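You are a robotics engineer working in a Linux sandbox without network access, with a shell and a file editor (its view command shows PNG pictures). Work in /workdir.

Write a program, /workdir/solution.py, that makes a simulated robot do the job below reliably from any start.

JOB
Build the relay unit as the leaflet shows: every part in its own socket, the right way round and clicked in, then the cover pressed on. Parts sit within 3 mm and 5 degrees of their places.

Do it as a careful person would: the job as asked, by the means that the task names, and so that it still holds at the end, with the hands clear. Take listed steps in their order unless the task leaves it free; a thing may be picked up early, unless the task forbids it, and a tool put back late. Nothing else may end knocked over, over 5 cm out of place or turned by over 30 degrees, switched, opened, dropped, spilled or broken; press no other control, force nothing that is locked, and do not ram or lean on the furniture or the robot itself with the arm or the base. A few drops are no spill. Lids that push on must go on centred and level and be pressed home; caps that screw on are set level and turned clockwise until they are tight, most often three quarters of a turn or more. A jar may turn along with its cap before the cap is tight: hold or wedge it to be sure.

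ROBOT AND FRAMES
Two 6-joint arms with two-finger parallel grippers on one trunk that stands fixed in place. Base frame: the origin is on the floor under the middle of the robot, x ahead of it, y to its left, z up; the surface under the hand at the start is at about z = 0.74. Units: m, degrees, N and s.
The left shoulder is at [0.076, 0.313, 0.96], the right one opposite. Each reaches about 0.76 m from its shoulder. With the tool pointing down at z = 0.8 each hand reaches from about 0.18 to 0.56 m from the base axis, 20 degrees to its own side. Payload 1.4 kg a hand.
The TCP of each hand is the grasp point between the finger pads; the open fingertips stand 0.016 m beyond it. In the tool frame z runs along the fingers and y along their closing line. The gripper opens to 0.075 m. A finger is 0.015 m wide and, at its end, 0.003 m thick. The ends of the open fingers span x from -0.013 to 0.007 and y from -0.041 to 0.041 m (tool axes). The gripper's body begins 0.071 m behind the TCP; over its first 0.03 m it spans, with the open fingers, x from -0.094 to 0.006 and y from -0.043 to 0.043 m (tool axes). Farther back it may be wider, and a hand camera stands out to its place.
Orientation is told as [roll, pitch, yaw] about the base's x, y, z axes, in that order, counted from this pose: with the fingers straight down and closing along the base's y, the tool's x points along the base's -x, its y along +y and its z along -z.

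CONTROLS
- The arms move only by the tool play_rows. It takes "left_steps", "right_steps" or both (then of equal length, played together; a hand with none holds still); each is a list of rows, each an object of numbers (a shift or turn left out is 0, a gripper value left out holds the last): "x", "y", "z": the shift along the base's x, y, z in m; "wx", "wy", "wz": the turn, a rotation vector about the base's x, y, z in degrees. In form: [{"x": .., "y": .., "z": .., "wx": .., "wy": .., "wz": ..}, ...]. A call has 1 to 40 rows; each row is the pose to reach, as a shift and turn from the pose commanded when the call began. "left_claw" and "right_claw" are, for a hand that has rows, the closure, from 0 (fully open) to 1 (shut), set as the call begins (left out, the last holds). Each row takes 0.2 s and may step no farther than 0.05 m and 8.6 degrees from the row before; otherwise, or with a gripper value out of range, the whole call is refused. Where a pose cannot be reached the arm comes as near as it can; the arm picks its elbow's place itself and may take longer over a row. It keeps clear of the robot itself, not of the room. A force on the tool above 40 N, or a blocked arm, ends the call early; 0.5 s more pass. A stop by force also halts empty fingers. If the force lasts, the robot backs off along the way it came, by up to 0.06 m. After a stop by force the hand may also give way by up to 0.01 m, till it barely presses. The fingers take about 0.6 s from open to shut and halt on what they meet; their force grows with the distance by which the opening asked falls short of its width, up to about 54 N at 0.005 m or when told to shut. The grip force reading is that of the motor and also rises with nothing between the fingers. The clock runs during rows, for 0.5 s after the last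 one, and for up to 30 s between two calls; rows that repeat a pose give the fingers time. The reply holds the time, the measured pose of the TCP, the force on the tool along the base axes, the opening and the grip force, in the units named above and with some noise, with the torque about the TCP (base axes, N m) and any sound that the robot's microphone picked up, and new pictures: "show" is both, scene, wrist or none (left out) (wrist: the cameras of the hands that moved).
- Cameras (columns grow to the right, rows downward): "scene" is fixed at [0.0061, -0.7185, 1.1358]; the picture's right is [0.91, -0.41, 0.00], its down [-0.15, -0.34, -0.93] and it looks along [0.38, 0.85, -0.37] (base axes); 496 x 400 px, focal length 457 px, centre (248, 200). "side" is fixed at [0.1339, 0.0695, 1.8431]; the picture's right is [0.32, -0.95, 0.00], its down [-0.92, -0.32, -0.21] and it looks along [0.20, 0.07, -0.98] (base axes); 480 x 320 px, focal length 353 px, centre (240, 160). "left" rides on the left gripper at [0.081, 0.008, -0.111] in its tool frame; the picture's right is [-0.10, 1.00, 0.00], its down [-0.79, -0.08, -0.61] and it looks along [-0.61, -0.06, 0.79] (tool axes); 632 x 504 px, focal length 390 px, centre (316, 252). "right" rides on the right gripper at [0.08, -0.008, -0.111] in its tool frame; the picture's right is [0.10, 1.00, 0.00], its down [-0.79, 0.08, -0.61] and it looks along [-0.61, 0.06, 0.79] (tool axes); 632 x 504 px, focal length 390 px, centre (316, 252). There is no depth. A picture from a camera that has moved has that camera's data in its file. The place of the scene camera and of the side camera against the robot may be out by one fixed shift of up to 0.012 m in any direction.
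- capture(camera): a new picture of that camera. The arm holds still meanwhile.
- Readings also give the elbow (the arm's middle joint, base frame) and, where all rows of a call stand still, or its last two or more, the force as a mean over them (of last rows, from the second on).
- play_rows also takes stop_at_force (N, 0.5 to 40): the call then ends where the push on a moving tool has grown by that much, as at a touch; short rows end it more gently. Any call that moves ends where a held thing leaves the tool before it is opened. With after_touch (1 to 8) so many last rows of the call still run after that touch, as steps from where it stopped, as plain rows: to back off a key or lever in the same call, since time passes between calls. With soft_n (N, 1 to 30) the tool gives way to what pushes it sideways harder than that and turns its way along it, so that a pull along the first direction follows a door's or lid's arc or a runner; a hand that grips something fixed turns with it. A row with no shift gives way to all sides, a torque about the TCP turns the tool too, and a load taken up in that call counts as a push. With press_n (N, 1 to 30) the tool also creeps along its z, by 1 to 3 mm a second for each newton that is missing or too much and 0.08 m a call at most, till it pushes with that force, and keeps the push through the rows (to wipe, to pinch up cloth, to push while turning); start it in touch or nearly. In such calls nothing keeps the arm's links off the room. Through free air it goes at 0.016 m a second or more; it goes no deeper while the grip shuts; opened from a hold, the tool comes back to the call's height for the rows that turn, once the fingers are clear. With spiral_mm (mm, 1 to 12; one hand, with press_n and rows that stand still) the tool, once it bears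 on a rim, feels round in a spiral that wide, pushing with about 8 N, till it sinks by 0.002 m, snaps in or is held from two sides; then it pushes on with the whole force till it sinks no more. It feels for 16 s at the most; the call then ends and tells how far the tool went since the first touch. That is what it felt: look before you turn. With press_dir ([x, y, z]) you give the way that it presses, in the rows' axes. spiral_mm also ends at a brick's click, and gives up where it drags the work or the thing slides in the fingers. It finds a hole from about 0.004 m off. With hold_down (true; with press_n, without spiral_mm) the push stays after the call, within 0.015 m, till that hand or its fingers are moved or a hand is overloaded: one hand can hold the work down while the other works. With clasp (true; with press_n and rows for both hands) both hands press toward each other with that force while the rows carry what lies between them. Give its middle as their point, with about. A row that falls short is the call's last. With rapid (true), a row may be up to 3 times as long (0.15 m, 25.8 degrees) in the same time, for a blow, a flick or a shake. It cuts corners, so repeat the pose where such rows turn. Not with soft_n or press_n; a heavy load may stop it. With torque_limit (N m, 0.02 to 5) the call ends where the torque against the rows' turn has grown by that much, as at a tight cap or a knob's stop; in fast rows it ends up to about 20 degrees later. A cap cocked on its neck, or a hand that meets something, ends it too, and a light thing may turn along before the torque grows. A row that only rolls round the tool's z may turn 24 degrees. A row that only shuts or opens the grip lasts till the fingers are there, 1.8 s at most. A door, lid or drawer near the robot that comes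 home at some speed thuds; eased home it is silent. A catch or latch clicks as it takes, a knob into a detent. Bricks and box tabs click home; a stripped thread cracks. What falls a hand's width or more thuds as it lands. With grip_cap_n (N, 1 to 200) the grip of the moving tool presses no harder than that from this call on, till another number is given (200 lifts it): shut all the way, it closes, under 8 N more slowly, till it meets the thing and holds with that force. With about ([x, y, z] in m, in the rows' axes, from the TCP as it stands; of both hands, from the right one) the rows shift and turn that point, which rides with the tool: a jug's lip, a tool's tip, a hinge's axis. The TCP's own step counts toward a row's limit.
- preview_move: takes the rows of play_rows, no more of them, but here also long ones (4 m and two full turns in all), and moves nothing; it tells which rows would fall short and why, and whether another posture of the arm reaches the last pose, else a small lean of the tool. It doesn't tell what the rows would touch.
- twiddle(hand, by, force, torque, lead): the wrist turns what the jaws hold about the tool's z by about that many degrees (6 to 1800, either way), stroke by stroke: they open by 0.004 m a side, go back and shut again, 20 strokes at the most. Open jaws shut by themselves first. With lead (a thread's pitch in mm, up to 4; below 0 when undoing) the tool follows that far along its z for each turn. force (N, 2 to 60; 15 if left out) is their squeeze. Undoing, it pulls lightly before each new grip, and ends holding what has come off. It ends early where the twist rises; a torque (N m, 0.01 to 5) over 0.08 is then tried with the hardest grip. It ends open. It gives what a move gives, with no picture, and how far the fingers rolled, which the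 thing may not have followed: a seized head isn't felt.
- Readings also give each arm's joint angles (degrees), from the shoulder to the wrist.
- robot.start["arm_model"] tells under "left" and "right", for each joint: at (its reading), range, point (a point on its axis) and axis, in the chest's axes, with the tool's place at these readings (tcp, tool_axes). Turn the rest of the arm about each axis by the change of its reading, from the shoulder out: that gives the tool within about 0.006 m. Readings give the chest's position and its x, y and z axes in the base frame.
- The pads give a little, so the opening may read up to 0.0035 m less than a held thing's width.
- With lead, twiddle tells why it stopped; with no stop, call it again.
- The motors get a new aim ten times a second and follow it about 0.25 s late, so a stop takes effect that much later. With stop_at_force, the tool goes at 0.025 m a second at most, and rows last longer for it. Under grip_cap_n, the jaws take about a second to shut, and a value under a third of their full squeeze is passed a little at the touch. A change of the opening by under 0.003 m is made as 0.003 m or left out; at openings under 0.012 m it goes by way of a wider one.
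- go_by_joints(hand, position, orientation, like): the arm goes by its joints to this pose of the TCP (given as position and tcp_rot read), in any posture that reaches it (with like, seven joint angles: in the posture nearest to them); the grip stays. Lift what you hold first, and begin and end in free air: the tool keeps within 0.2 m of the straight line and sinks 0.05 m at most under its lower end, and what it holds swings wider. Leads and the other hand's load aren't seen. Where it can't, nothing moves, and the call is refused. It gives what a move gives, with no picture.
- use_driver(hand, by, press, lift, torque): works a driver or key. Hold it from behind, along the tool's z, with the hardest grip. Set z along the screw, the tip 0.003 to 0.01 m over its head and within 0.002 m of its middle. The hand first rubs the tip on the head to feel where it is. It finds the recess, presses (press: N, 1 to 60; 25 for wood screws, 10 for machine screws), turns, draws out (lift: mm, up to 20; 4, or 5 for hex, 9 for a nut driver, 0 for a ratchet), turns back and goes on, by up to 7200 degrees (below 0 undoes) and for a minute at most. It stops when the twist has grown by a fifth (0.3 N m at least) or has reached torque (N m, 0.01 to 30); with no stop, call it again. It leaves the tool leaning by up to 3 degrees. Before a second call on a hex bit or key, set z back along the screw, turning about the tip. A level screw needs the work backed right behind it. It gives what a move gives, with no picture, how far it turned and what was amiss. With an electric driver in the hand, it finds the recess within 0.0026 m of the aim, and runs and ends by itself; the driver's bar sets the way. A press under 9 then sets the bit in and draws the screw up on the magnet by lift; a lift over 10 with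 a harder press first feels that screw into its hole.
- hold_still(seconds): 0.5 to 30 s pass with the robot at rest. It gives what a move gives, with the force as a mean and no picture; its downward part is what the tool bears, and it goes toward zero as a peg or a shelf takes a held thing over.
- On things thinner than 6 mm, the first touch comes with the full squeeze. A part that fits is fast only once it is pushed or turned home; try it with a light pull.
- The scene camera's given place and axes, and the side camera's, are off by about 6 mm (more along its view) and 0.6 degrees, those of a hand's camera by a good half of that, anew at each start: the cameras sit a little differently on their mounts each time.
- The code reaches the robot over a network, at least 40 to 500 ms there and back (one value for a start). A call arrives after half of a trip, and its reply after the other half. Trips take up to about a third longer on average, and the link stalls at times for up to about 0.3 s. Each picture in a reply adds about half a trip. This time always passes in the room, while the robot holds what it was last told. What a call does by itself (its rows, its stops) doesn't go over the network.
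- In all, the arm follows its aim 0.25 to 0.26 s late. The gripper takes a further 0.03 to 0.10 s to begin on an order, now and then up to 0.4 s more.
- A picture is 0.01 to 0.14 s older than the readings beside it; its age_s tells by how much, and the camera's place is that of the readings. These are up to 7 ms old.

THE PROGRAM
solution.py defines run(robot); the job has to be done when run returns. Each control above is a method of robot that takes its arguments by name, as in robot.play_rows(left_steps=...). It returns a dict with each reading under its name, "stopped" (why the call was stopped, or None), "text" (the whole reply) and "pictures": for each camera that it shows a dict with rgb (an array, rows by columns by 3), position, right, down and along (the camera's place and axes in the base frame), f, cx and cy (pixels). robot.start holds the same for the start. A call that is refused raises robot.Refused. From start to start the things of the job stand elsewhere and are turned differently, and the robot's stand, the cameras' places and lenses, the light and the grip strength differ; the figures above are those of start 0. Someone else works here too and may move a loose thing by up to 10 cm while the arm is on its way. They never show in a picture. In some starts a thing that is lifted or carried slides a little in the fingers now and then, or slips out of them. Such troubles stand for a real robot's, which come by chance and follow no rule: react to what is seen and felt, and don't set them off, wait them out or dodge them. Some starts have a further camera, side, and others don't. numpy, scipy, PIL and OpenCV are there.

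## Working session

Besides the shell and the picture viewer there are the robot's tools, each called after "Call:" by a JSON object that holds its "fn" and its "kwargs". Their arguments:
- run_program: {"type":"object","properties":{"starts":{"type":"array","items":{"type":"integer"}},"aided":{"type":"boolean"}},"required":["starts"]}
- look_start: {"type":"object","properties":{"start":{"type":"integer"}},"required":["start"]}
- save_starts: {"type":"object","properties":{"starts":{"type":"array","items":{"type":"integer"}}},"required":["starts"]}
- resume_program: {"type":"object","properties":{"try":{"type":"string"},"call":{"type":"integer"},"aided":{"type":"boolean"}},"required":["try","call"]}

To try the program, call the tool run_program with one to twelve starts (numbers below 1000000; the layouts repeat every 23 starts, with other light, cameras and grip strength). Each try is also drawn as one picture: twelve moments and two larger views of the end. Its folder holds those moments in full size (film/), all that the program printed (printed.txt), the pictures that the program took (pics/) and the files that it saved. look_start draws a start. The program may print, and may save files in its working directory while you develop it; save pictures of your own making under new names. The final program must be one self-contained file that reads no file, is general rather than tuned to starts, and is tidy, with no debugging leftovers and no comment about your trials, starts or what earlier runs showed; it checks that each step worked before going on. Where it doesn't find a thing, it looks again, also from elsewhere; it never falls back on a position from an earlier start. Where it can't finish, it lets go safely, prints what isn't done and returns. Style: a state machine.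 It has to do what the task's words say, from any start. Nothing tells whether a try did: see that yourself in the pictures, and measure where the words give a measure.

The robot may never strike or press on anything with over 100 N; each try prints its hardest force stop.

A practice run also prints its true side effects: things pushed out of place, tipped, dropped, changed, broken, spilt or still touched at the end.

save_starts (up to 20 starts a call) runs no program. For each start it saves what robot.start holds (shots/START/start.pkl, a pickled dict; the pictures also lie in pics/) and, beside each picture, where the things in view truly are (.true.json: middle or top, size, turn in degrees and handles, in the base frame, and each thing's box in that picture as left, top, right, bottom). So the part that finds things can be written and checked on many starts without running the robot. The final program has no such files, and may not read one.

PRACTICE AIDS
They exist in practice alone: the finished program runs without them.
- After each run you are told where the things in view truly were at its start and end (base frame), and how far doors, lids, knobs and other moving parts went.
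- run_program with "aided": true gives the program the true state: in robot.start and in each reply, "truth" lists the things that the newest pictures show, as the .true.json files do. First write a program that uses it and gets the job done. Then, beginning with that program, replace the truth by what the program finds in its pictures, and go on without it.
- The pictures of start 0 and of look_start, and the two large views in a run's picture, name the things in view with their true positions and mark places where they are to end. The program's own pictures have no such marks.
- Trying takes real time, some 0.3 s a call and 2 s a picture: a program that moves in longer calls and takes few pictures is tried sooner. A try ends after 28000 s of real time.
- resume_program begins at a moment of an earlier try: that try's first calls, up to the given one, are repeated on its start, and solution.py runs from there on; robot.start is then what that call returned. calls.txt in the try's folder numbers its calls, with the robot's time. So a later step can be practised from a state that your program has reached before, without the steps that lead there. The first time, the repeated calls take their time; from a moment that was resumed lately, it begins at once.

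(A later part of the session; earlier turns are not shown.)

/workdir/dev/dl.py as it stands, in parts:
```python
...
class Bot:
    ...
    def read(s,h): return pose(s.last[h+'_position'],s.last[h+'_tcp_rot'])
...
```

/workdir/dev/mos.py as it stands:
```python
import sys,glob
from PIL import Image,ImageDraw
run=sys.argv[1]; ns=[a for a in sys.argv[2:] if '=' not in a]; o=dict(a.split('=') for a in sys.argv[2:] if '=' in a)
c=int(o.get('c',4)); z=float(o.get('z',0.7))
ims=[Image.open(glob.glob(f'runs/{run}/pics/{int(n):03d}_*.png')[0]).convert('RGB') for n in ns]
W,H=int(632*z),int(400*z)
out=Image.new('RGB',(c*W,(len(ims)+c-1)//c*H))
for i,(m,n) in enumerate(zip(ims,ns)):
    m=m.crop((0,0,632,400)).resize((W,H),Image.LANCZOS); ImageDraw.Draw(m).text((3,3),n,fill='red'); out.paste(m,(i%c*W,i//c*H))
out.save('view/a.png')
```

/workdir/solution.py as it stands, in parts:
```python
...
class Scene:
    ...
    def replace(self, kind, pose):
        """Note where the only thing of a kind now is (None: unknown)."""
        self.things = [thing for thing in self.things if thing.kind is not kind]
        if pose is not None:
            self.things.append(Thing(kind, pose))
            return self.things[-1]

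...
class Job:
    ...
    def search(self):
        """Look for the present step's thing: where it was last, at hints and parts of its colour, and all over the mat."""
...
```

View /workdir/view/b.png

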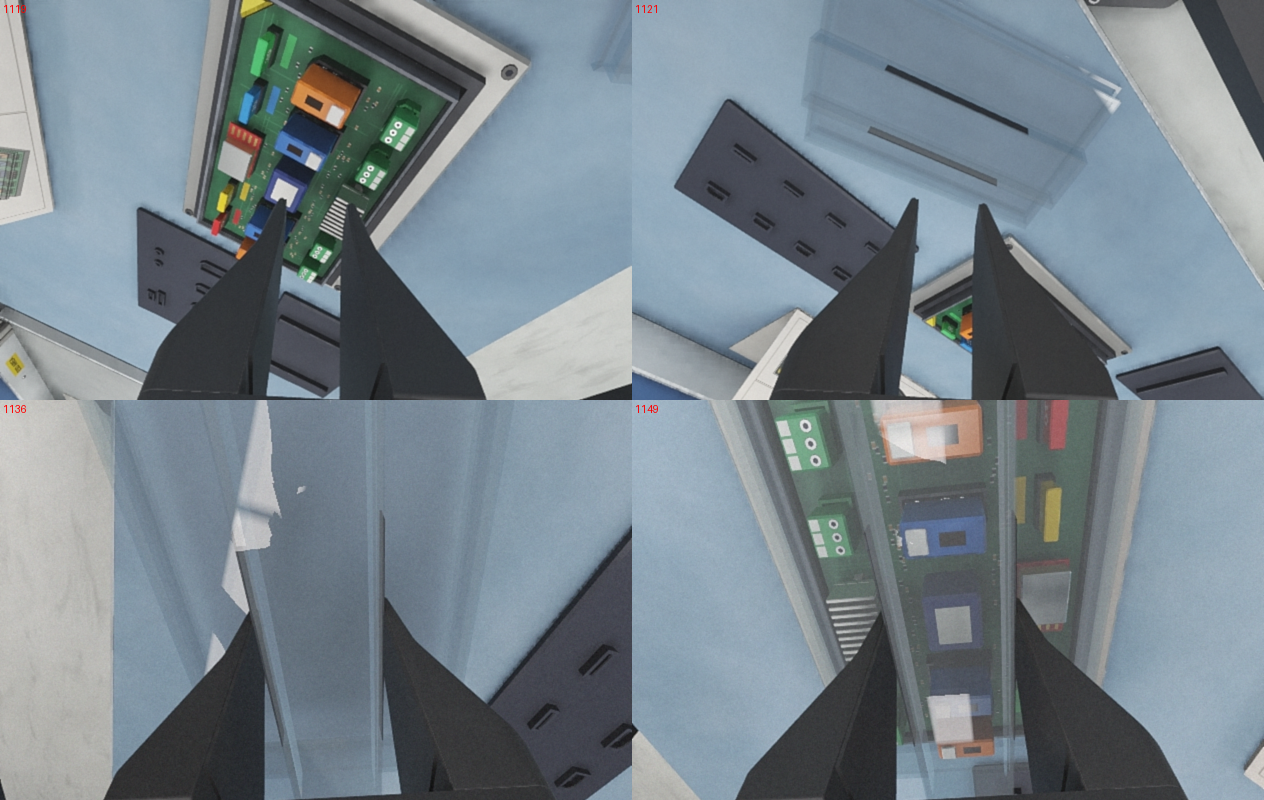

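View /workdir/view/a.png

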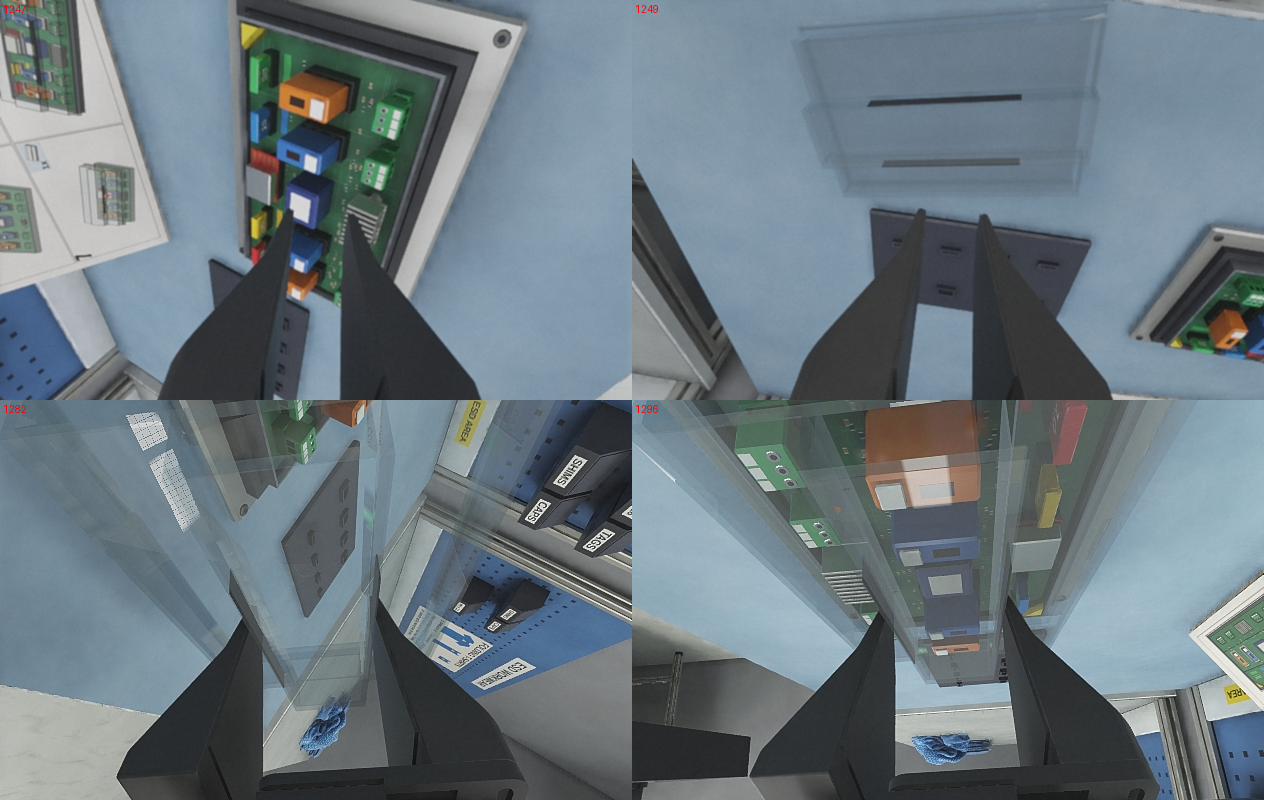

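Call:
{"fn": "run_program", "kwargs": {"starts": [336,337,338,339,340,341,342,343,344,345,346,347], "aided": false}}

```text
start 336: the program ran to its end; ended at 2353 s after 1250 calls; force stops 0; side effects: none; picture: runs/071_start336/film.png
truly, at the start (base frame, m): relay board middle [0.31, 0.359, 0.769], turned -98.0 degrees; orange relay middle [0.563, 0.464, 0.754], turned 89.0 degrees; red fuse middle [0.466, -0.263, 0.742], turned -158.0 degrees; terminal block middle [0.71, -0.225, 0.747], turned 45.0 degrees; blue relay middle [0.468, 0.333, 0.753], turned 179.0 degrees; yellow fuse middle [0.301, 0.077, 0.742], turned 109.0 degrees; terminal block middle [0.359, -0.032, 0.747], turned -127.0 degrees; blue relay middle [0.462, 0.29, 0.752], turned 179.0 degrees; blue fuse middle [0.676, -0.331, 0.742], turned -16.0 degrees; terminal block middle [0.642, -0.06, 0.747], turned -36.0 degrees; orange relay middle [0.478, 0.409, 0.754], turned -171.0 degrees; green fuse middle [0.377, 0.09, 0.742], turned -130.0 degrees; terminal block middle [0.636, -0.02, 0.747], turned 159.0 degrees; radio module middle [0.608, 0.213, 0.748], turned -65.0 degrees; heat sink middle [0.32, 0.144, 0.75], turned -96.0 degrees; clear cover middle [0.367, -0.142, 0.763], turned -178.0 degrees
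truly, at the end (base frame, m): relay board middle [0.484, 0.051, 0.775], turned -90.0 degrees; orange relay middle [0.484, -0.021, 0.78], turned -90.0 degrees; red fuse middle [0.523, 0.123, 0.775], turned -90.0 degrees; terminal block middle [0.442, 0.092, 0.775], turned -90.0 degrees; blue relay middle [0.484, 0.092, 0.78], turned -90.0 degrees; yellow fuse middle [0.523, 0.092, 0.775], turned 90.0 degrees; terminal block middle [0.442, 0.123, 0.775], turned -90.0 degrees; blue relay middle [0.484, 0.01, 0.781], turned -91.0 degrees; blue fuse middle [0.523, 0.01, 0.775], turned -90.0 degrees; terminal block middle [0.442, 0.01, 0.775], turned -90.0 degrees; orange relay middle [0.484, 0.123, 0.78], turned -90.0 degrees; green fuse middle [0.523, -0.021, 0.775], turned 90.0 degrees; terminal block middle [0.442, -0.021, 0.775], turned -90.0 degrees; radio module middle [0.523, 0.051, 0.773], turned -90.0 degrees; heat sink middle [0.443, 0.051, 0.775], turned -91.0 degrees; clear cover middle [0.483, 0.05, 0.787], turned 90.0 degrees
hand_over: the hands did not meet
push: the radio module did not go in
The relay unit is built.

start 337: the program ran to its end; ended at 2644 s after 1421 calls; force stops 0; side effects: none; picture: runs/071_start337/film.png
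truly, at the start (base frame, m): relay board middle [0.379, 0.421, 0.769], turned 90.0 degrees; orange relay middle [0.719, 0.481, 0.746], turned -104.0 degrees; red fuse middle [0.666, -0.123, 0.75], turned 176.0 degrees; terminal block middle [0.622, -0.192, 0.755], turned -7.0 degrees; blue relay middle [0.605, 0.385, 0.754], turned 3.0 degrees; yellow fuse middle [0.399, 0.215, 0.742], turned 15.0 degrees; terminal block middle [0.341, -0.108, 0.747], turned -104.0 degrees; blue relay middle [0.655, 0.239, 0.746], turned -125.0 degrees; blue fuse middle [0.429, -0.068, 0.742], turned 141.0 degrees; terminal block middle [0.572, -0.255, 0.747], turned 87.0 degrees; orange relay middle [0.53, 0.439, 0.754], turned -180.0 degrees; green fuse middle [0.372, -0.003, 0.742], turned 102.0 degrees; terminal block middle [0.453, 0.001, 0.747], turned 107.0 degrees; radio module middle [0.674, 0.404, 0.752], turned -130.0 degrees; heat sink middle [0.554, 0.573, 0.75], turned -125.0 degrees; clear cover middle [0.467, -0.195, 0.763], turned -90.0 degrees
truly, at the end (base frame, m): relay board middle [0.533, 0.151, 0.775], turned -90.0 degrees; orange relay middle [0.533, 0.079, 0.78], turned -90.0 degrees; red fuse middle [0.572, 0.223, 0.775], turned 90.0 degrees; terminal block middle [0.492, 0.079, 0.775], turned -90.0 degrees; blue relay middle [0.533, 0.192, 0.78], turned -90.0 degrees; yellow fuse middle [0.572, 0.192, 0.775], turned -90.0 degrees; terminal block middle [0.491, 0.223, 0.775], turned -91.0 degrees; blue relay middle [0.533, 0.11, 0.78], turned -90.0 degrees; blue fuse middle [0.572, 0.11, 0.775], turned 90.0 degrees; terminal block middle [0.491, 0.192, 0.775], turned -90.0 degrees; orange relay middle [0.533, 0.223, 0.78], turned -90.0 degrees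; green fuse middle [0.573, 0.079, 0.775], turned 92.0 degrees; terminal block middle [0.491, 0.11, 0.775], turned -90.0 degrees; radio module middle [0.572, 0.151, 0.773], turned -90.0 degrees; heat sink middle [0.492, 0.151, 0.775], turned 90.0 degrees; clear cover middle [0.533, 0.15, 0.787], turned -90.0 degrees
pick: the fingers did not close on the orange relay as they should
push: the green fuse did not go in
push: the green fuse did not go in
push: the green fuse did not go in
The relay unit is built.

start 338: the program ran to its end; ended at 1728 s after 916 calls; force stops 0; side effects: none; picture: runs/071_start338/film.png
truly, at the start (base frame, m): relay board middle [0.339, 0.363, 0.769], turned 2.0 degrees; orange relay middle [0.561, 0.374, 0.754], turned 90.0 degrees; red fuse middle [0.756, -0.333, 0.742], turned 178.0 degrees; terminal block middle [0.449, -0.415, 0.747], turned -71.0 degrees; blue relay middle [0.553, 0.25, 0.754], turned 131.0 degrees; yellow fuse middle [0.452, -0.344, 0.748], turned -95.0 degrees; terminal block middle [0.513, -0.381, 0.748], turned 157.0 degrees; blue relay middle [0.481, 0.217, 0.754], turned -172.0 degrees; blue fuse middle [0.474, -0.237, 0.75], turned 16.0 degrees; terminal block middle [0.371, -0.053, 0.747], turned 110.0 degrees; orange relay middle [0.504, 0.288, 0.763], turned -83.0 degrees; green fuse middle [0.365, 0.047, 0.742], turned 118.0 degrees; terminal block middle [0.618, -0.421, 0.747], turned 55.0 degrees; radio module middle [0.65, 0.033, 0.748], turned 114.0 degrees; heat sink middle [0.654, 0.189, 0.75], turned -98.0 degrees; clear cover middle [0.344, -0.22, 0.763], turned 84.0 degrees
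truly, at the end (base frame, m): relay board middle [0.482, 0.0, 0.775], turned -90.0 degrees; orange relay middle [0.482, -0.072, 0.78], turned -90.0 degrees; red fuse middle [0.521, 0.072, 0.775], turned -90.0 degrees; terminal block middle [0.44, 0.072, 0.775], turned -90.0 degrees; blue relay middle [0.482, -0.041, 0.78], turned -90.0 degrees; yellow fuse middle [0.521, 0.041, 0.775], turned 90.0 degrees; terminal block middle [0.44, -0.041, 0.775], turned -90.0 degrees; blue relay middle [0.482, 0.041, 0.78], turned -90.0 degrees; blue fuse middle [0.521, -0.041, 0.775], turned 90.0 degrees; terminal block middle [0.44, 0.041, 0.775], turned -89.0 degrees; orange relay middle [0.482, 0.072, 0.78], turned -90.0 degrees; green fuse middle [0.521, -0.072, 0.775], turned 91.0 degrees; terminal block middle [0.44, -0.072, 0.775], turned -89.0 degrees; radio module middle [0.521, 0.0, 0.773], turned -90.0 degrees; heat sink middle [0.441, 0.0, 0.775], turned -91.0 degrees; clear cover middle [0.483, 0.0, 0.787], turned 90.0 degrees
pick: the fingers did not close on the blue fuse as they should
pick: the fingers did not close on the blue fuse as they should
The relay unit is built.

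start 339: the program ran to its end; ended at 1827 s after 912 calls; force stops 0; side effects: none; picture: runs/071_start339/film.png
truly, at the start (base frame, m): relay board middle [0.358, 0.269, 0.769], turned 50.0 degrees; orange relay middle [0.548, 0.473, 0.746], turned -150.0 degrees; red fuse middle [0.367, 0.0, 0.742], turned -146.0 degrees; terminal block middle [0.641, -0.042, 0.747], turned -28.0 degrees; blue relay middle [0.55, 0.274, 0.754], turned 163.0 degrees; yellow fuse middle [0.334, -0.09, 0.742], turned -96.0 degrees; terminal block middle [0.615, 0.034, 0.747], turned 12.0 degrees; blue relay middle [0.655, 0.233, 0.746], turned -91.0 degrees; blue fuse middle [0.605, -0.173, 0.75], turned -142.0 degrees; terminal block middle [0.639, -0.099, 0.747], turned -175.0 degrees; orange relay middle [0.52, 0.339, 0.763], turned -90.0 degrees; green fuse middle [0.355, -0.047, 0.742], turned -178.0 degrees; terminal block middle [0.427, -0.095, 0.747], turned -134.0 degrees; radio module middle [0.588, 0.215, 0.756], turned -150.0 degrees; heat sink middle [0.339, 0.069, 0.75], turned 19.0 degrees; clear cover middle [0.375, -0.23, 0.763], turned 88.0 degrees
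truly, at the end (base frame, m): relay board middle [0.482, 0.05, 0.775], turned -90.0 degrees; orange relay middle [0.482, -0.022, 0.78], turned -90.0 degrees; red fuse middle [0.522, 0.122, 0.775], turned -90.0 degrees; terminal block middle [0.44, -0.021, 0.775], turned -90.0 degrees; blue relay middle [0.482, 0.091, 0.78], turned -90.0 degrees; yellow fuse middle [0.521, 0.091, 0.775], turned -90.0 degrees; terminal block middle [0.44, 0.01, 0.775], turned -90.0 degrees; blue relay middle [0.482, 0.009, 0.78], turned -90.0 degrees; blue fuse middle [0.521, 0.009, 0.775], turned 90.0 degrees; terminal block middle [0.44, 0.092, 0.775], turned -90.0 degrees; orange relay middle [0.483, 0.122, 0.78], turned -90.0 degrees; green fuse middle [0.521, -0.022, 0.775], turned 90.0 degrees; terminal block middle [0.441, 0.123, 0.775], turned -91.0 degrees; radio module middle [0.521, 0.05, 0.773], turned -91.0 degrees; heat sink middle [0.441, 0.051, 0.775], turned 90.0 degrees; clear cover middle [0.483, 0.05, 0.787], turned 90.0 degrees
The relay unit is built.

start 340: the program ran to its end; ended at 1628 s after 877 calls; force stops 0; side effects: none; picture: runs/071_start340/film.png
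truly, at the start (base frame, m): relay board middle [0.341, 0.274, 0.769], turned 91.0 degrees; orange relay middle [0.608, 0.343, 0.751], turned 72.0 degrees; red fuse middle [0.383, -0.243, 0.742], turned -25.0 degrees; terminal block middle [0.452, -0.49, 0.747], turned 84.0 degrees; blue relay middle [0.524, 0.202, 0.754], turned 14.0 degrees; yellow fuse middle [0.533, -0.413, 0.75], turned -30.0 degrees; terminal block middle [0.451, -0.278, 0.755], turned 77.0 degrees; blue relay middle [0.542, 0.141, 0.754], turned -37.0 degrees; blue fuse middle [0.638, -0.342, 0.742], turned -21.0 degrees; terminal block middle [0.316, -0.022, 0.747], turned 113.0 degrees; orange relay middle [0.571, 0.244, 0.754], turned 55.0 degrees; green fuse middle [0.514, -0.505, 0.742], turned 61.0 degrees; terminal block middle [0.593, -0.293, 0.747], turned -162.0 degrees; radio module middle [0.367, 0.102, 0.748], turned -1.0 degrees; heat sink middle [0.314, -0.072, 0.75], turned -52.0 degrees; clear cover middle [0.32, -0.413, 0.763], turned 73.0 degrees
truly, at the end (base frame, m): relay board middle [0.433, -0.05, 0.775], turned -90.0 degrees; orange relay middle [0.433, -0.122, 0.78], turned -90.0 degrees; red fuse middle [0.472, 0.022, 0.775], turned 90.0 degrees; terminal block middle [0.391, -0.009, 0.775], turned -90.0 degrees; blue relay middle [0.433, -0.009, 0.78], turned -89.0 degrees; yellow fuse middle [0.472, -0.009, 0.775], turned -90.0 degrees; terminal block middle [0.391, -0.091, 0.775], turned -90.0 degrees; blue relay middle [0.433, -0.091, 0.78], turned -90.0 degrees; blue fuse middle [0.472, -0.091, 0.775], turned 90.0 degrees; terminal block middle [0.391, 0.022, 0.775], turned -90.0 degrees; orange relay middle [0.433, 0.022, 0.78], turned -90.0 degrees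; green fuse middle [0.472, -0.122, 0.775], turned 90.0 degrees; terminal block middle [0.391, -0.122, 0.775], turned -90.0 degrees; radio module middle [0.472, -0.05, 0.773], turned -89.0 degrees; heat sink middle [0.392, -0.05, 0.775], turned -90.0 degrees; clear cover middle [0.433, -0.05, 0.787], turned -90.0 degrees
The relay unit is built.

start 341: the program ran to its end; ended at 2032 s after 1110 calls; force stops 0; side effects: none; picture: runs/071_start341/film.png
truly, at the start (base frame, m): relay board middle [0.339, 0.299, 0.766], turned 179.0 degrees; orange relay middle [0.546, 0.456, 0.746], turned 23.0 degrees; red fuse middle [0.523, -0.245, 0.75], turned 52.0 degrees; terminal block middle [0.555, -0.361, 0.747], turned 106.0 degrees; blue relay middle [0.651, 0.276, 0.746], turned -56.0 degrees; yellow fuse middle [0.297, -0.01, 0.742], turned 74.0 degrees; terminal block middle [0.705, -0.319, 0.747], turned -122.0 degrees; blue relay middle [0.561, 0.221, 0.754], turned 79.0 degrees; blue fuse middle [0.669, 0.013, 0.742], turned 123.0 degrees; terminal block middle [0.695, -0.155, 0.747], turned 145.0 degrees; orange relay middle [0.73, 0.366, 0.746], turned 51.0 degrees; green fuse middle [0.444, -0.352, 0.742], turned 63.0 degrees; terminal block middle [0.523, -0.148, 0.755], turned -129.0 degrees; radio module middle [0.672, 0.38, 0.748], turned -106.0 degrees; heat sink middle [0.611, -0.031, 0.75], turned -75.0 degrees; clear cover middle [0.344, -0.255, 0.763], turned -95.0 degrees
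truly, at the end (base frame, m): relay board middle [0.482, 0.051, 0.775], turned -90.0 degrees; orange relay middle [0.482, 0.123, 0.78], turned -90.0 degrees; red fuse middle [0.521, 0.123, 0.775], turned 89.0 degrees; terminal block middle [0.44, 0.092, 0.775], turned -90.0 degrees; blue relay middle [0.482, 0.01, 0.78], turned -90.0 degrees; yellow fuse middle [0.521, 0.092, 0.775], turned 90.0 degrees; terminal block middle [0.44, -0.021, 0.775], turned -91.0 degrees; blue relay middle [0.482, 0.092, 0.78], turned -90.0 degrees; blue fuse middle [0.521, 0.01, 0.775], turned -90.0 degrees; terminal block middle [0.44, 0.01, 0.775], turned -90.0 degrees; orange relay middle [0.482, -0.021, 0.78], turned -90.0 degrees; green fuse middle [0.521, -0.021, 0.775], turned 90.0 degrees; terminal block middle [0.44, 0.123, 0.775], turned -90.0 degrees; radio module middle [0.521, 0.051, 0.773], turned -90.0 degrees; heat sink middle [0.441, 0.051, 0.775], turned -90.0 degrees; clear cover middle [0.483, 0.05, 0.787], turned -90.0 degrees
pick: the fingers did not close on the orange relay as they should
hand_over: the red fuse does not look to the other hand as it should
hand_over: the hands did not meet
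pick: the fingers did not close on the terminal block as they should
The relay unit is built.

start 342: the program ran to its end; ended at 1944 s after 1159 calls; force stops 0; side effects: none; picture: runs/071_start342/film.png
truly, at the start (base frame, m): relay board middle [0.253, 0.359, 0.769], turned -99.0 degrees; orange relay middle [0.52, 0.49, 0.754], turned 81.0 degrees; red fuse middle [0.587, 0.103, 0.742], turned 36.0 degrees; terminal block middle [0.59, 0.175, 0.747], turned -87.0 degrees; blue relay middle [0.512, 0.4, 0.754], turned 25.0 degrees; yellow fuse middle [0.686, -0.215, 0.742], turned -5.0 degrees; terminal block middle [0.599, 0.059, 0.747], turned 23.0 degrees; blue relay middle [0.564, 0.317, 0.754], turned -69.0 degrees; blue fuse middle [0.558, -0.14, 0.75], turned -95.0 degrees; terminal block middle [0.236, -0.167, 0.747], turned 102.0 degrees; orange relay middle [0.423, 0.461, 0.752], turned -172.0 degrees; green fuse middle [0.545, 0.105, 0.742], turned 50.0 degrees; terminal block middle [0.417, -0.236, 0.748], turned 119.0 degrees; radio module middle [0.563, 0.411, 0.756], turned -89.0 degrees; heat sink middle [0.581, 0.254, 0.75], turned 136.0 degrees; clear cover middle [0.329, -0.124, 0.763], turned -92.0 degrees
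truly, at the end (base frame, m): relay board middle [0.432, 0.151, 0.775], turned -90.0 degrees; orange relay middle [0.432, 0.079, 0.78], turned -90.0 degrees; red fuse middle [0.471, 0.223, 0.775], turned -90.0 degrees; terminal block middle [0.39, 0.223, 0.775], turned -91.0 degrees; blue relay middle [0.432, 0.192, 0.78], turned -90.0 degrees; yellow fuse middle [0.471, 0.192, 0.775], turned 90.0 degrees; terminal block middle [0.39, 0.192, 0.775], turned -90.0 degrees; blue relay middle [0.432, 0.11, 0.78], turned -90.0 degrees; blue fuse middle [0.471, 0.11, 0.775], turned 90.0 degrees; terminal block middle [0.39, 0.11, 0.775], turned -90.0 degrees; orange relay middle [0.432, 0.223, 0.78], turned -90.0 degrees; green fuse middle [0.471, 0.079, 0.775], turned 89.0 degrees; terminal block middle [0.39, 0.079, 0.775], turned -91.0 degrees; radio module middle [0.471, 0.151, 0.773], turned -90.0 degrees; heat sink middle [0.391, 0.151, 0.775], turned 90.0 degrees; clear cover middle [0.433, 0.15, 0.787], turned -90.0 degrees
push: the board did not go in
insert: the board did not find its seat
The relay unit is built.

start 343: the program ran to its end; ended at 1757 s after 911 calls; force stops 0; side effects: none; picture: runs/071_start343/film.png
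truly, at the start (base frame, m): relay board middle [0.279, 0.212, 0.769], turned -83.0 degrees; orange relay middle [0.549, 0.31, 0.754], turned -21.0 degrees; red fuse middle [0.298, -0.053, 0.742], turned -149.0 degrees; terminal block middle [0.595, -0.056, 0.747], turned -53.0 degrees; blue relay middle [0.47, 0.191, 0.763], turned -90.0 degrees; yellow fuse middle [0.311, -0.132, 0.742], turned 133.0 degrees; terminal block middle [0.563, -0.106, 0.747], turned 106.0 degrees; blue relay middle [0.442, 0.113, 0.754], turned -110.0 degrees; blue fuse middle [0.434, -0.497, 0.742], turned -104.0 degrees; terminal block middle [0.303, -0.196, 0.747], turned 37.0 degrees; orange relay middle [0.662, 0.156, 0.746], turned 64.0 degrees; green fuse middle [0.421, -0.343, 0.75], turned -10.0 degrees; terminal block middle [0.575, -0.318, 0.748], turned -95.0 degrees; radio module middle [0.437, 0.399, 0.748], turned -66.0 degrees; heat sink middle [0.541, 0.38, 0.75], turned 10.0 degrees; clear cover middle [0.308, -0.336, 0.763], turned -89.0 degrees
truly, at the end (base frame, m): relay board middle [0.433, -0.049, 0.775], turned -90.0 degrees; orange relay middle [0.433, 0.023, 0.78], turned -90.0 degrees; red fuse middle [0.472, 0.023, 0.775], turned 90.0 degrees; terminal block middle [0.391, -0.09, 0.775], turned -90.0 degrees; blue relay middle [0.433, -0.008, 0.78], turned -90.0 degrees; yellow fuse middle [0.472, -0.008, 0.775], turned 90.0 degrees; terminal block middle [0.391, -0.121, 0.775], turned -90.0 degrees; blue relay middle [0.433, -0.09, 0.78], turned -91.0 degrees; blue fuse middle [0.472, -0.09, 0.775], turned 89.0 degrees; terminal block middle [0.391, -0.008, 0.775], turned -90.0 degrees; orange relay middle [0.433, -0.121, 0.78], turned -90.0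 degrees; terminal block middle [0.391, 0.023, 0.775], turned -90.0 degrees; radio module middle [0.472, -0.049, 0.773], turned -90.0 degrees; heat sink middle [0.392, -0.049, 0.775], turned 89.0 degrees; clear cover middle [0.433, -0.05, 0.787], turned -90.0 degrees; fuse holder middle [0.486, -0.322, 0.747], turned -97.0 degrees
hand_over: the fingers did not close on the green fuse as they should
The relay unit is built.

start 344: the program ran to its end; ended at 2146 s after 1187 calls; force stops 0; side effects: none; picture: runs/071_start344/film.png
truly, at the start (base frame, m): relay board middle [0.354, 0.259, 0.769], turned -118.0 degrees; orange relay middle [0.717, 0.335, 0.746], turned 94.0 degrees; red fuse middle [0.684, -0.326, 0.742], turned -106.0 degrees; terminal block middle [0.542, -0.34, 0.755], turned -121.0 degrees; blue relay middle [0.577, 0.261, 0.754], turned 10.0 degrees; yellow fuse middle [0.609, 0.094, 0.742], turned -44.0 degrees; terminal block middle [0.453, -0.428, 0.747], turned 63.0 degrees; blue relay middle [0.622, 0.199, 0.752], turned 2.0 degrees; blue fuse middle [0.64, -0.106, 0.742], turned 5.0 degrees; terminal block middle [0.345, 0.001, 0.747], turned -138.0 degrees; orange relay middle [0.715, 0.272, 0.746], turned 94.0 degrees; green fuse middle [0.303, -0.119, 0.742], turned 53.0 degrees; terminal block middle [0.489, -0.299, 0.755], turned 56.0 degrees; radio module middle [0.63, 0.39, 0.748], turned 108.0 degrees; heat sink middle [0.62, 0.017, 0.75], turned 6.0 degrees; clear cover middle [0.355, -0.316, 0.763], turned -91.0 degrees
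truly, at the end (base frame, m): relay board middle [0.483, 0.0, 0.775], turned -90.0 degrees; orange relay middle [0.483, 0.072, 0.78], turned -90.0 degrees; red fuse middle [0.522, 0.072, 0.775], turned 89.0 degrees; terminal block middle [0.441, 0.041, 0.775], turned -90.0 degrees; blue relay middle [0.483, 0.041, 0.78], turned -90.0 degrees; yellow fuse middle [0.522, 0.041, 0.775], turned 90.0 degrees; terminal block middle [0.441, -0.041, 0.775], turned -91.0 degrees; blue relay middle [0.483, -0.041, 0.78], turned -89.0 degrees; blue fuse middle [0.522, -0.041, 0.775], turned 90.0 degrees; terminal block middle [0.441, 0.072, 0.775], turned -90.0 degrees; orange relay middle [0.483, -0.072, 0.78], turned -90.0 degrees; green fuse middle [0.522, -0.072, 0.775], turned -90.0 degrees; terminal block middle [0.441, -0.072, 0.775], turned -90.0 degrees; radio module middle [0.522, 0.0, 0.773], turned -90.0 degrees; heat sink middle [0.442, 0.0, 0.775], turned 90.0 degrees; clear cover middle [0.483, 0.0, 0.787], turned 90.0 degrees
pick: the fingers did not close on the orange relay as they should
pick: the fingers did not close on the orange relay as they should
pick: the fingers did not get down to the terminal block
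The relay unit is built.

start 345: the program ran to its end; ended at 2152 s after 1080 calls; force stops 0; side effects: none; picture: runs/071_start345/film.png
truly, at the start (base frame, m): relay board middle [0.284, 0.487, 0.769], turned -57.0 degrees; orange relay middle [0.719, 0.421, 0.746], turned 136.0 degrees; red fuse middle [0.258, -0.068, 0.742], turned -7.0 degrees; terminal block middle [0.257, 0.076, 0.747], turned 67.0 degrees; blue relay middle [0.503, 0.389, 0.754], turned -98.0 degrees; yellow fuse middle [0.579, 0.057, 0.742], turned -33.0 degrees; terminal block middle [0.313, 0.081, 0.747], turned -20.0 degrees; blue relay middle [0.485, 0.277, 0.754], turned 90.0 degrees; blue fuse middle [0.499, -0.274, 0.742], turned 88.0 degrees; terminal block middle [0.649, -0.132, 0.747], turned -105.0 degrees; orange relay middle [0.578, 0.421, 0.751], turned -9.0 degrees; green fuse middle [0.598, -0.219, 0.742], turned -145.0 degrees; terminal block middle [0.445, -0.116, 0.755], turned -105.0 degrees; radio module middle [0.581, 0.207, 0.748], turned 94.0 degrees; heat sink middle [0.566, 0.563, 0.75], turned 51.0 degrees; clear cover middle [0.326, -0.225, 0.763], turned 92.0 degrees
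truly, at the end (base frame, m): relay board middle [0.433, 0.151, 0.775], turned -90.0 degrees; orange relay middle [0.432, 0.079, 0.781], turned -89.0 degrees; red fuse middle [0.472, 0.223, 0.775], turned -91.0 degrees; terminal block middle [0.391, 0.11, 0.775], turned -90.0 degrees; blue relay middle [0.433, 0.192, 0.78], turned -91.0 degrees; yellow fuse middle [0.472, 0.192, 0.775], turned 90.0 degrees; terminal block middle [0.391, 0.192, 0.775], turned -90.0 degrees; blue relay middle [0.433, 0.11, 0.78], turned -90.0 degrees; blue fuse middle [0.472, 0.11, 0.775], turned 90.0 degrees; terminal block middle [0.391, 0.079, 0.775], turned -90.0 degrees; orange relay middle [0.433, 0.223, 0.78], turned -90.0 degrees; green fuse middle [0.472, 0.079, 0.775], turned 90.0 degrees; terminal block middle [0.391, 0.223, 0.775], turned -90.0 degrees; radio module middle [0.472, 0.151, 0.773], turned -91.0 degrees; heat sink middle [0.392, 0.151, 0.775], turned -90.0 degrees; clear cover middle [0.433, 0.15, 0.787], turned 90.0 degrees
pick: the fingers did not close on the yellow fuse as they should
hand_over: the fingers did not close on the blue fuse as they should
pick: the fingers did not close on the terminal block as they should
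pick: the fingers did not close on the terminal block as they should
The relay unit is built.

start 346: the program ran to its end; ended at 1462 s after 808 calls; force stops 0; side effects: none; picture: runs/071_start346/film.png
truly, at the start (base frame, m): relay board middle [0.343, 0.224, 0.769], turned -97.0 degrees; orange relay middle [0.404, 0.448, 0.746], turned 36.0 degrees; red fuse middle [0.582, -0.049, 0.742], turned -61.0 degrees; terminal block middle [0.577, -0.273, 0.748], turned -138.0 degrees; blue relay middle [0.498, 0.286, 0.763], turned -94.0 degrees; yellow fuse middle [0.489, -0.355, 0.75], turned -113.0 degrees; terminal block middle [0.433, -0.249, 0.755], turned -74.0 degrees; blue relay middle [0.536, 0.236, 0.754], turned 93.0 degrees; blue fuse middle [0.476, -0.154, 0.747], turned 52.0 degrees; terminal block middle [0.329, -0.071, 0.748], turned 83.0 degrees; orange relay middle [0.501, 0.334, 0.763], turned -94.0 degrees; green fuse middle [0.572, 0.055, 0.742], turned -80.0 degrees; terminal block middle [0.573, -0.317, 0.747], turned -44.0 degrees; radio module middle [0.57, 0.32, 0.756], turned 79.0 degrees; heat sink middle [0.57, 0.156, 0.75], turned 109.0 degrees; clear cover middle [0.304, -0.269, 0.763], turned -115.0 degrees
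truly, at the end (base frame, m): relay board middle [0.432, 0.0, 0.775], turned -90.0 degrees; orange relay middle [0.432, -0.072, 0.78], turned -90.0 degrees; red fuse middle [0.471, 0.071, 0.775], turned 89.0 degrees; terminal block middle [0.39, -0.072, 0.775], turned -90.0 degrees; blue relay middle [0.432, 0.041, 0.78], turned -90.0 degrees; yellow fuse middle [0.471, 0.04, 0.775], turned 90.0 degrees; terminal block middle [0.39, 0.072, 0.775], turned -90.0 degrees; blue relay middle [0.432, -0.041, 0.78], turned -90.0 degrees; blue fuse middle [0.471, -0.042, 0.775], turned -90.0 degrees; terminal block middle [0.39, 0.041, 0.775], turned -90.0 degrees; orange relay middle [0.432, 0.072, 0.78], turned -91.0 degrees; green fuse middle [0.471, -0.073, 0.775], turned 90.0 degrees; terminal block middle [0.39, -0.041, 0.775], turned -90.0 degrees; radio module middle [0.471, -0.001, 0.773], turned -90.0 degrees; heat sink middle [0.391, 0.0, 0.775], turned 90.0 degrees; clear cover middle [0.433, 0.0, 0.787], turned -90.0 degrees
pick: the fingers did not close on the blue fuse as they should
The relay unit is built.

start 347: the program ran to its end; ended at 1912 s after 1167 calls; force stops 0; side effects: none; picture: runs/071_start347/film.png
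truly, at the start (base frame, m): relay board middle [0.333, 0.42, 0.769], turned -90.0 degrees; orange relay middle [0.518, 0.523, 0.751], turned 92.0 degrees; red fuse middle [0.567, 0.082, 0.742], turned 32.0 degrees; terminal block middle [0.652, -0.08, 0.747], turned 103.0 degrees; blue relay middle [0.651, 0.423, 0.746], turned 74.0 degrees; yellow fuse middle [0.366, -0.273, 0.742], turned 170.0 degrees; terminal block middle [0.5, -0.023, 0.755], turned -83.0 degrees; blue relay middle [0.524, 0.305, 0.754], turned -138.0 degrees; blue fuse middle [0.687, -0.121, 0.742], turned 172.0 degrees; terminal block middle [0.541, -0.211, 0.755], turned -113.0 degrees; orange relay middle [0.437, 0.457, 0.754], turned 169.0 degrees; green fuse middle [0.329, 0.166, 0.742], turned 46.0 degrees; terminal block middle [0.6, 0.009, 0.747], turned -125.0 degrees; radio module middle [0.534, 0.425, 0.756], turned 0.0 degrees; heat sink middle [0.233, 0.288, 0.75], turned 165.0 degrees; clear cover middle [0.304, -0.095, 0.763], turned -67.0 degrees
truly, at the end (base frame, m): relay board middle [0.433, 0.15, 0.775], turned -90.0 degrees; orange relay middle [0.433, 0.078, 0.78], turned -91.0 degrees; terminal block middle [0.391, 0.109, 0.775], turned -90.0 degrees; blue relay middle [0.433, 0.109, 0.78], turned -89.0 degrees; yellow fuse middle [0.472, 0.191, 0.775], turned 90.0 degrees; terminal block middle [0.391, 0.191, 0.775], turned -90.0 degrees; blue relay middle [0.433, 0.191, 0.78], turned -91.0 degrees; blue fuse middle [0.472, 0.109, 0.775], turned 89.0 degrees; terminal block middle [0.391, 0.222, 0.775], turned -91.0 degrees; orange relay middle [0.433, 0.222, 0.78], turned -90.0 degrees; green fuse middle [0.472, 0.078, 0.775], turned 90.0 degrees; terminal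 block middle [0.391, 0.078, 0.775], turned -89.0 degrees; radio module middle [0.472, 0.15, 0.773], turned -90.0 degrees; heat sink middle [0.392, 0.15, 0.775], turned -90.0 degrees; clear cover middle [0.433, 0.15, 0.787], turned -90.0 degrees; board rest middle [0.333, 0.42, 0.748], turned -90.0 degrees
push: the heat sink did not go in
pick: the left arm was stopped: stopped in row 6 (left hand): the held thing left the tool; the commanded pose is now the measured one
The relay unit is built.
```

```bash
cd /workdir; for s in 343 347; do echo $s; ls runs/071_start$s/pics | grep png | sort -n | tail -34 | tr '\n' ' '; echo; done; ls runs/071_start347; cat dev/chk.py | head -40
```

```text
343
881_left.png 883_left.png 885_left.png 887_left.png 889_left.png 891_left.png 893_left.png 895_left.png 902_left.png 905_left.png 907_left.png 911_left.png 914_left.png 916_left.png 918_left.png 920_left.png 922_left.png 924_left.png 926_left.png 928_left.png 935_left.png 938_right.png 940_right.png 943_right.png 945_right.png 947_right.png 949_right.png 953_right.png 955_right.png 957_right.png 959_right.png 961_right.png 963_right.png 965_right.png 
347
1131_left.png 1133_left.png 1139_left.png 1142_left.png 1144_left.png 1146_left.png 1149_left.png 1153_left.png 1155_left.png 1157_left.png 1159_left.png 1161_left.png 1163_left.png 1165_left.png 1170_left.png 1173_right.png 1175_right.png 1179_left.png 1181_left.png 1183_left.png 1185_left.png 1187_left.png 1195_right.png 1197_right.png 1201_left.png 1203_left.png 1206_left.png 1211_left.png 1213_left.png 1215_left.png 1217_left.png 1219_left.png 1221_left.png 1223_left.png 
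calls.txt
film
film.png
pics
printed.txt
solution.py
"chk.py RUN... : last truth of each seated part; prints those tilted or off, and when it began"
import sys,glob; sys.path.insert(0,'/workdir/dev'); import ck, numpy as np, os
Z={'relay':780,'fuse':775,'block':775,'sink':775,'radio':773,'cover':787}
for pat in sys.argv[1:]:
  for d in sorted(glob.glob(f"/workdir/runs/{pat}*")):
    if not os.path.exists(d+'/trace.pkl'): continue
    T,L=ck.undump(d+'/trace.pkl'); board=None; seats={}
    for l in L:
        for t in l.get('truth') or []:
            if t['name']=='relay board': board=np.array(t['centre'])*1000
        if board is None or abs(board[2]-775)>1.5: continue
        for t in l.get('truth') or []:
            k=[k for k in Z if t['name'].endswith(k) or t['name'].startswith(k+' m')]
            if not k: continue
            c=np.array(t['centre'])*1000; r=c-board
            if abs(r[0])<60 and abs(r[1])<95 and abs(c[2]-Z[k[0]])<9:
                key=(k[0],min((-72,-41,0,41,72),key=lambda y:abs(y-r[1])))
                yaw=(t['yaw']+180)%180-90; good=t['tilt']<2.5 and abs(c[2]-Z[k[0]])<0.9 and abs(yaw)<3.5
                h=seats.setdefault(key,[]); h.append((l['n'],l['tag'],good,t['tilt'],yaw,c[2]))
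    out=[]
    for key,h in seats.items():
        if not h[-1][2]:
            i=max([i for i,e in enumerate(h) if e[2]],default=-1)
            out.append((key,'good till',h[i][:2] if i>=0 else None,'then',h[min(i+1,len(h)-1)][:2],'last',h[-1][3:]))
    print(d.split('/')[-1],len(seats),*out,sep='\n   ' if out else ' ')
```

```bash
cd /workdir; python dev/mos.py 071_start343 935 938 953 965 c=2 z=1.0; cp view/a.png view/b.png; python dev/mos.py 071_start347 1170 1173 1175 1179 1187 1195 1197 1206 1223 c=3 z=0.7
```

```text
(no output)
```

View /workdir/view/b.png

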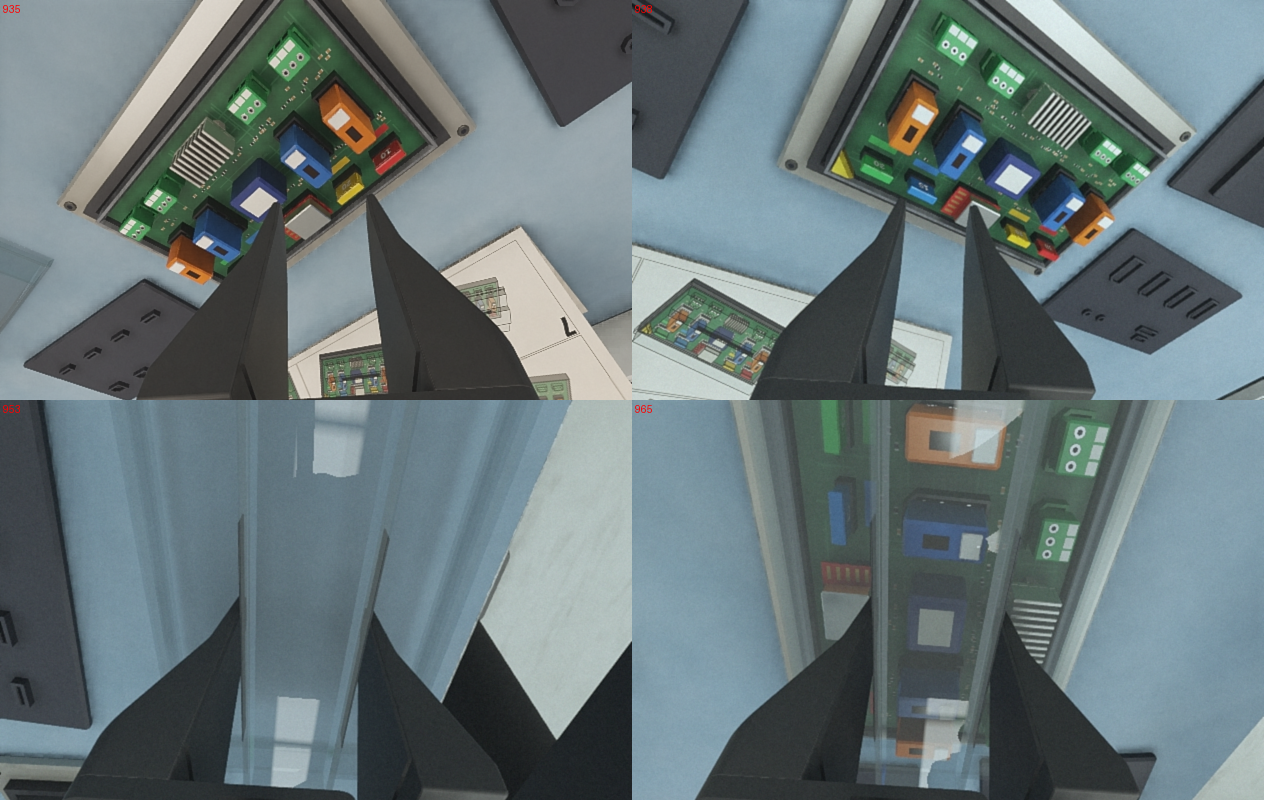

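View /workdir/view/a.png

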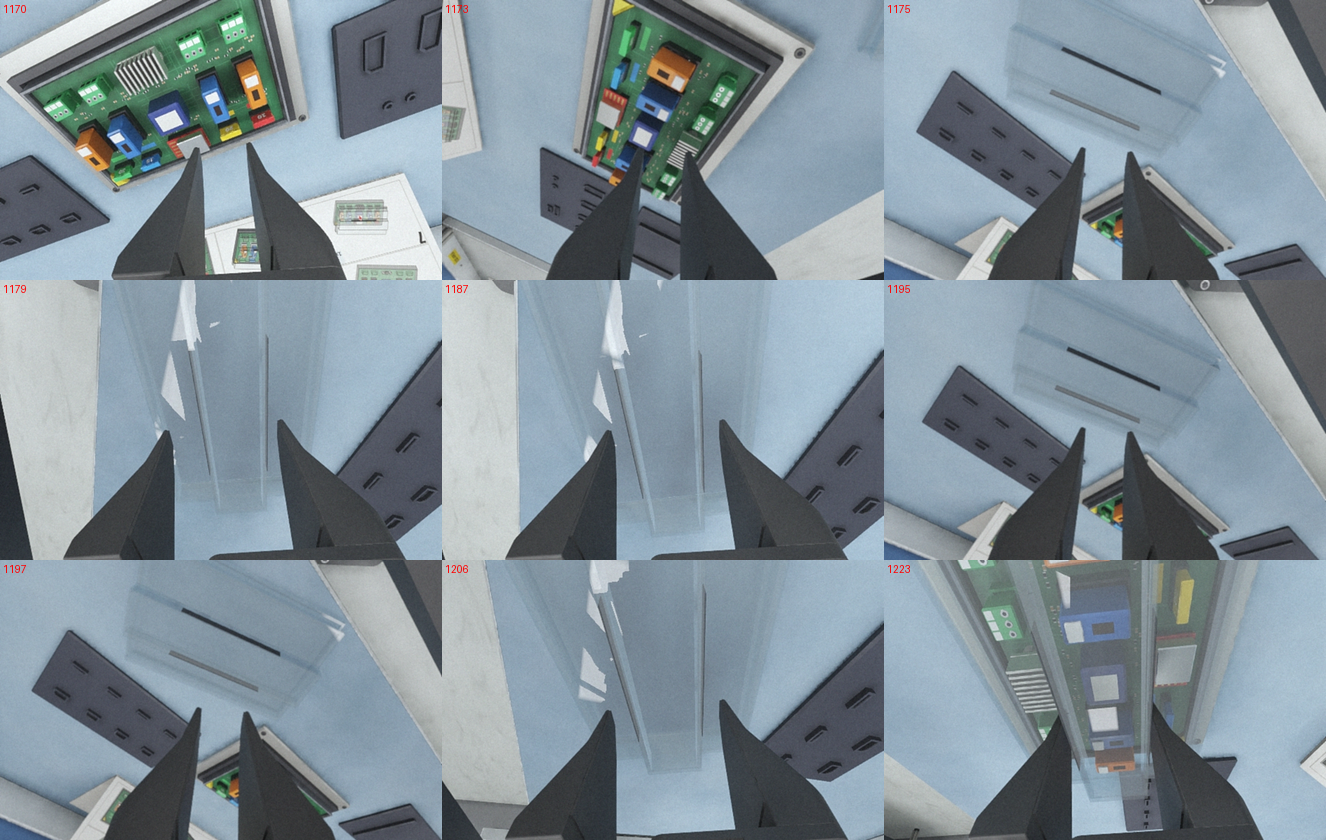

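```bash
cd /workdir; cmp solution.py runs/071_start347/solution.py && cmp solution.py runs/070_start324/solution.py && echo "same file as tried"; grep -n "^import\|^from" solution.py; echo ---; grep -n -i "open(\|pickle\|np\.load\|imread\|imwrite\|\.save\|truth\|sleep\|TODO\|debug" solution.py; echo ---; grep -n "print(\|Refused" solution.py; echo ---; python - <<'E'
import ast,tokenize,re
src=open('solution.py').read()
notes=[(t.start[0],t.string) for t in tokenize.generate_tokens(open('solution.py').readline) if t.type==tokenize.COMMENT]
notes+=[(getattr(n,'lineno',0),ast.get_docstring(n)) for n in ast.walk(ast.parse(src)) if isinstance(n,(ast.Module,ast.ClassDef,ast.FunctionDef)) and ast.get_docstring(n)]
print(len(notes),'comments and docstrings')
for l,s in sorted(notes):
    if re.search(r'\b(trial|tries|runs?|starts?|earlier|measured|tuned|showed|practice|layout)\b',s,re.I): print(l,s[:170].replace('\n',' '))
E
head -20 solution.py
```

```text
same file as tried
7:import copy
8:import functools
9:import itertools
10:import math
12:import cv2
13:import numpy as np
14:from numpy.lib.stride_tricks import sliding_window_view
15:from scipy import ndimage
16:from scipy.linalg import block_diag
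---
---
2403:            except self.robot.Refused as refusal:
2730:                print(f"{state.__name__}: {trouble}")
2733:        print("Not done: " + ", ".join(undone) if undone else "The relay unit is built.")
3000:            print(f"hand_over: {trouble}")
---
215 comments and docstrings
934 Note where a view showed a mark.
1025 Fit from several starts round a pose, until one is good.
1866 Tool poses from which the camera sees a point beyond the fingers, and their costs.  Views from the earlier camera places cost more.
"""Builds the relay unit: the board into the housing, each part into its socket, and the cover on top.

Models of the things are fitted to the hand cameras' pictures. A survey calibrates the arms and finds what lies where;
then a state machine (Job) takes each thing of the leaflet in turn, turns it the right way up by hand-overs where
needed, steers it into its seat by sight and presses it until it clicks. Lengths are in mm and angles in degrees.
"""
import copy
import functools
import itertools
import math

import cv2
import numpy as np
from numpy.lib.stride_tricks import sliding_window_view
from scipy import ndimage
from scipy.linalg import block_diag

cv2.setNumThreads(1)

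# ----------------------------------------------------------------------------- frames (mm, degrees)
```

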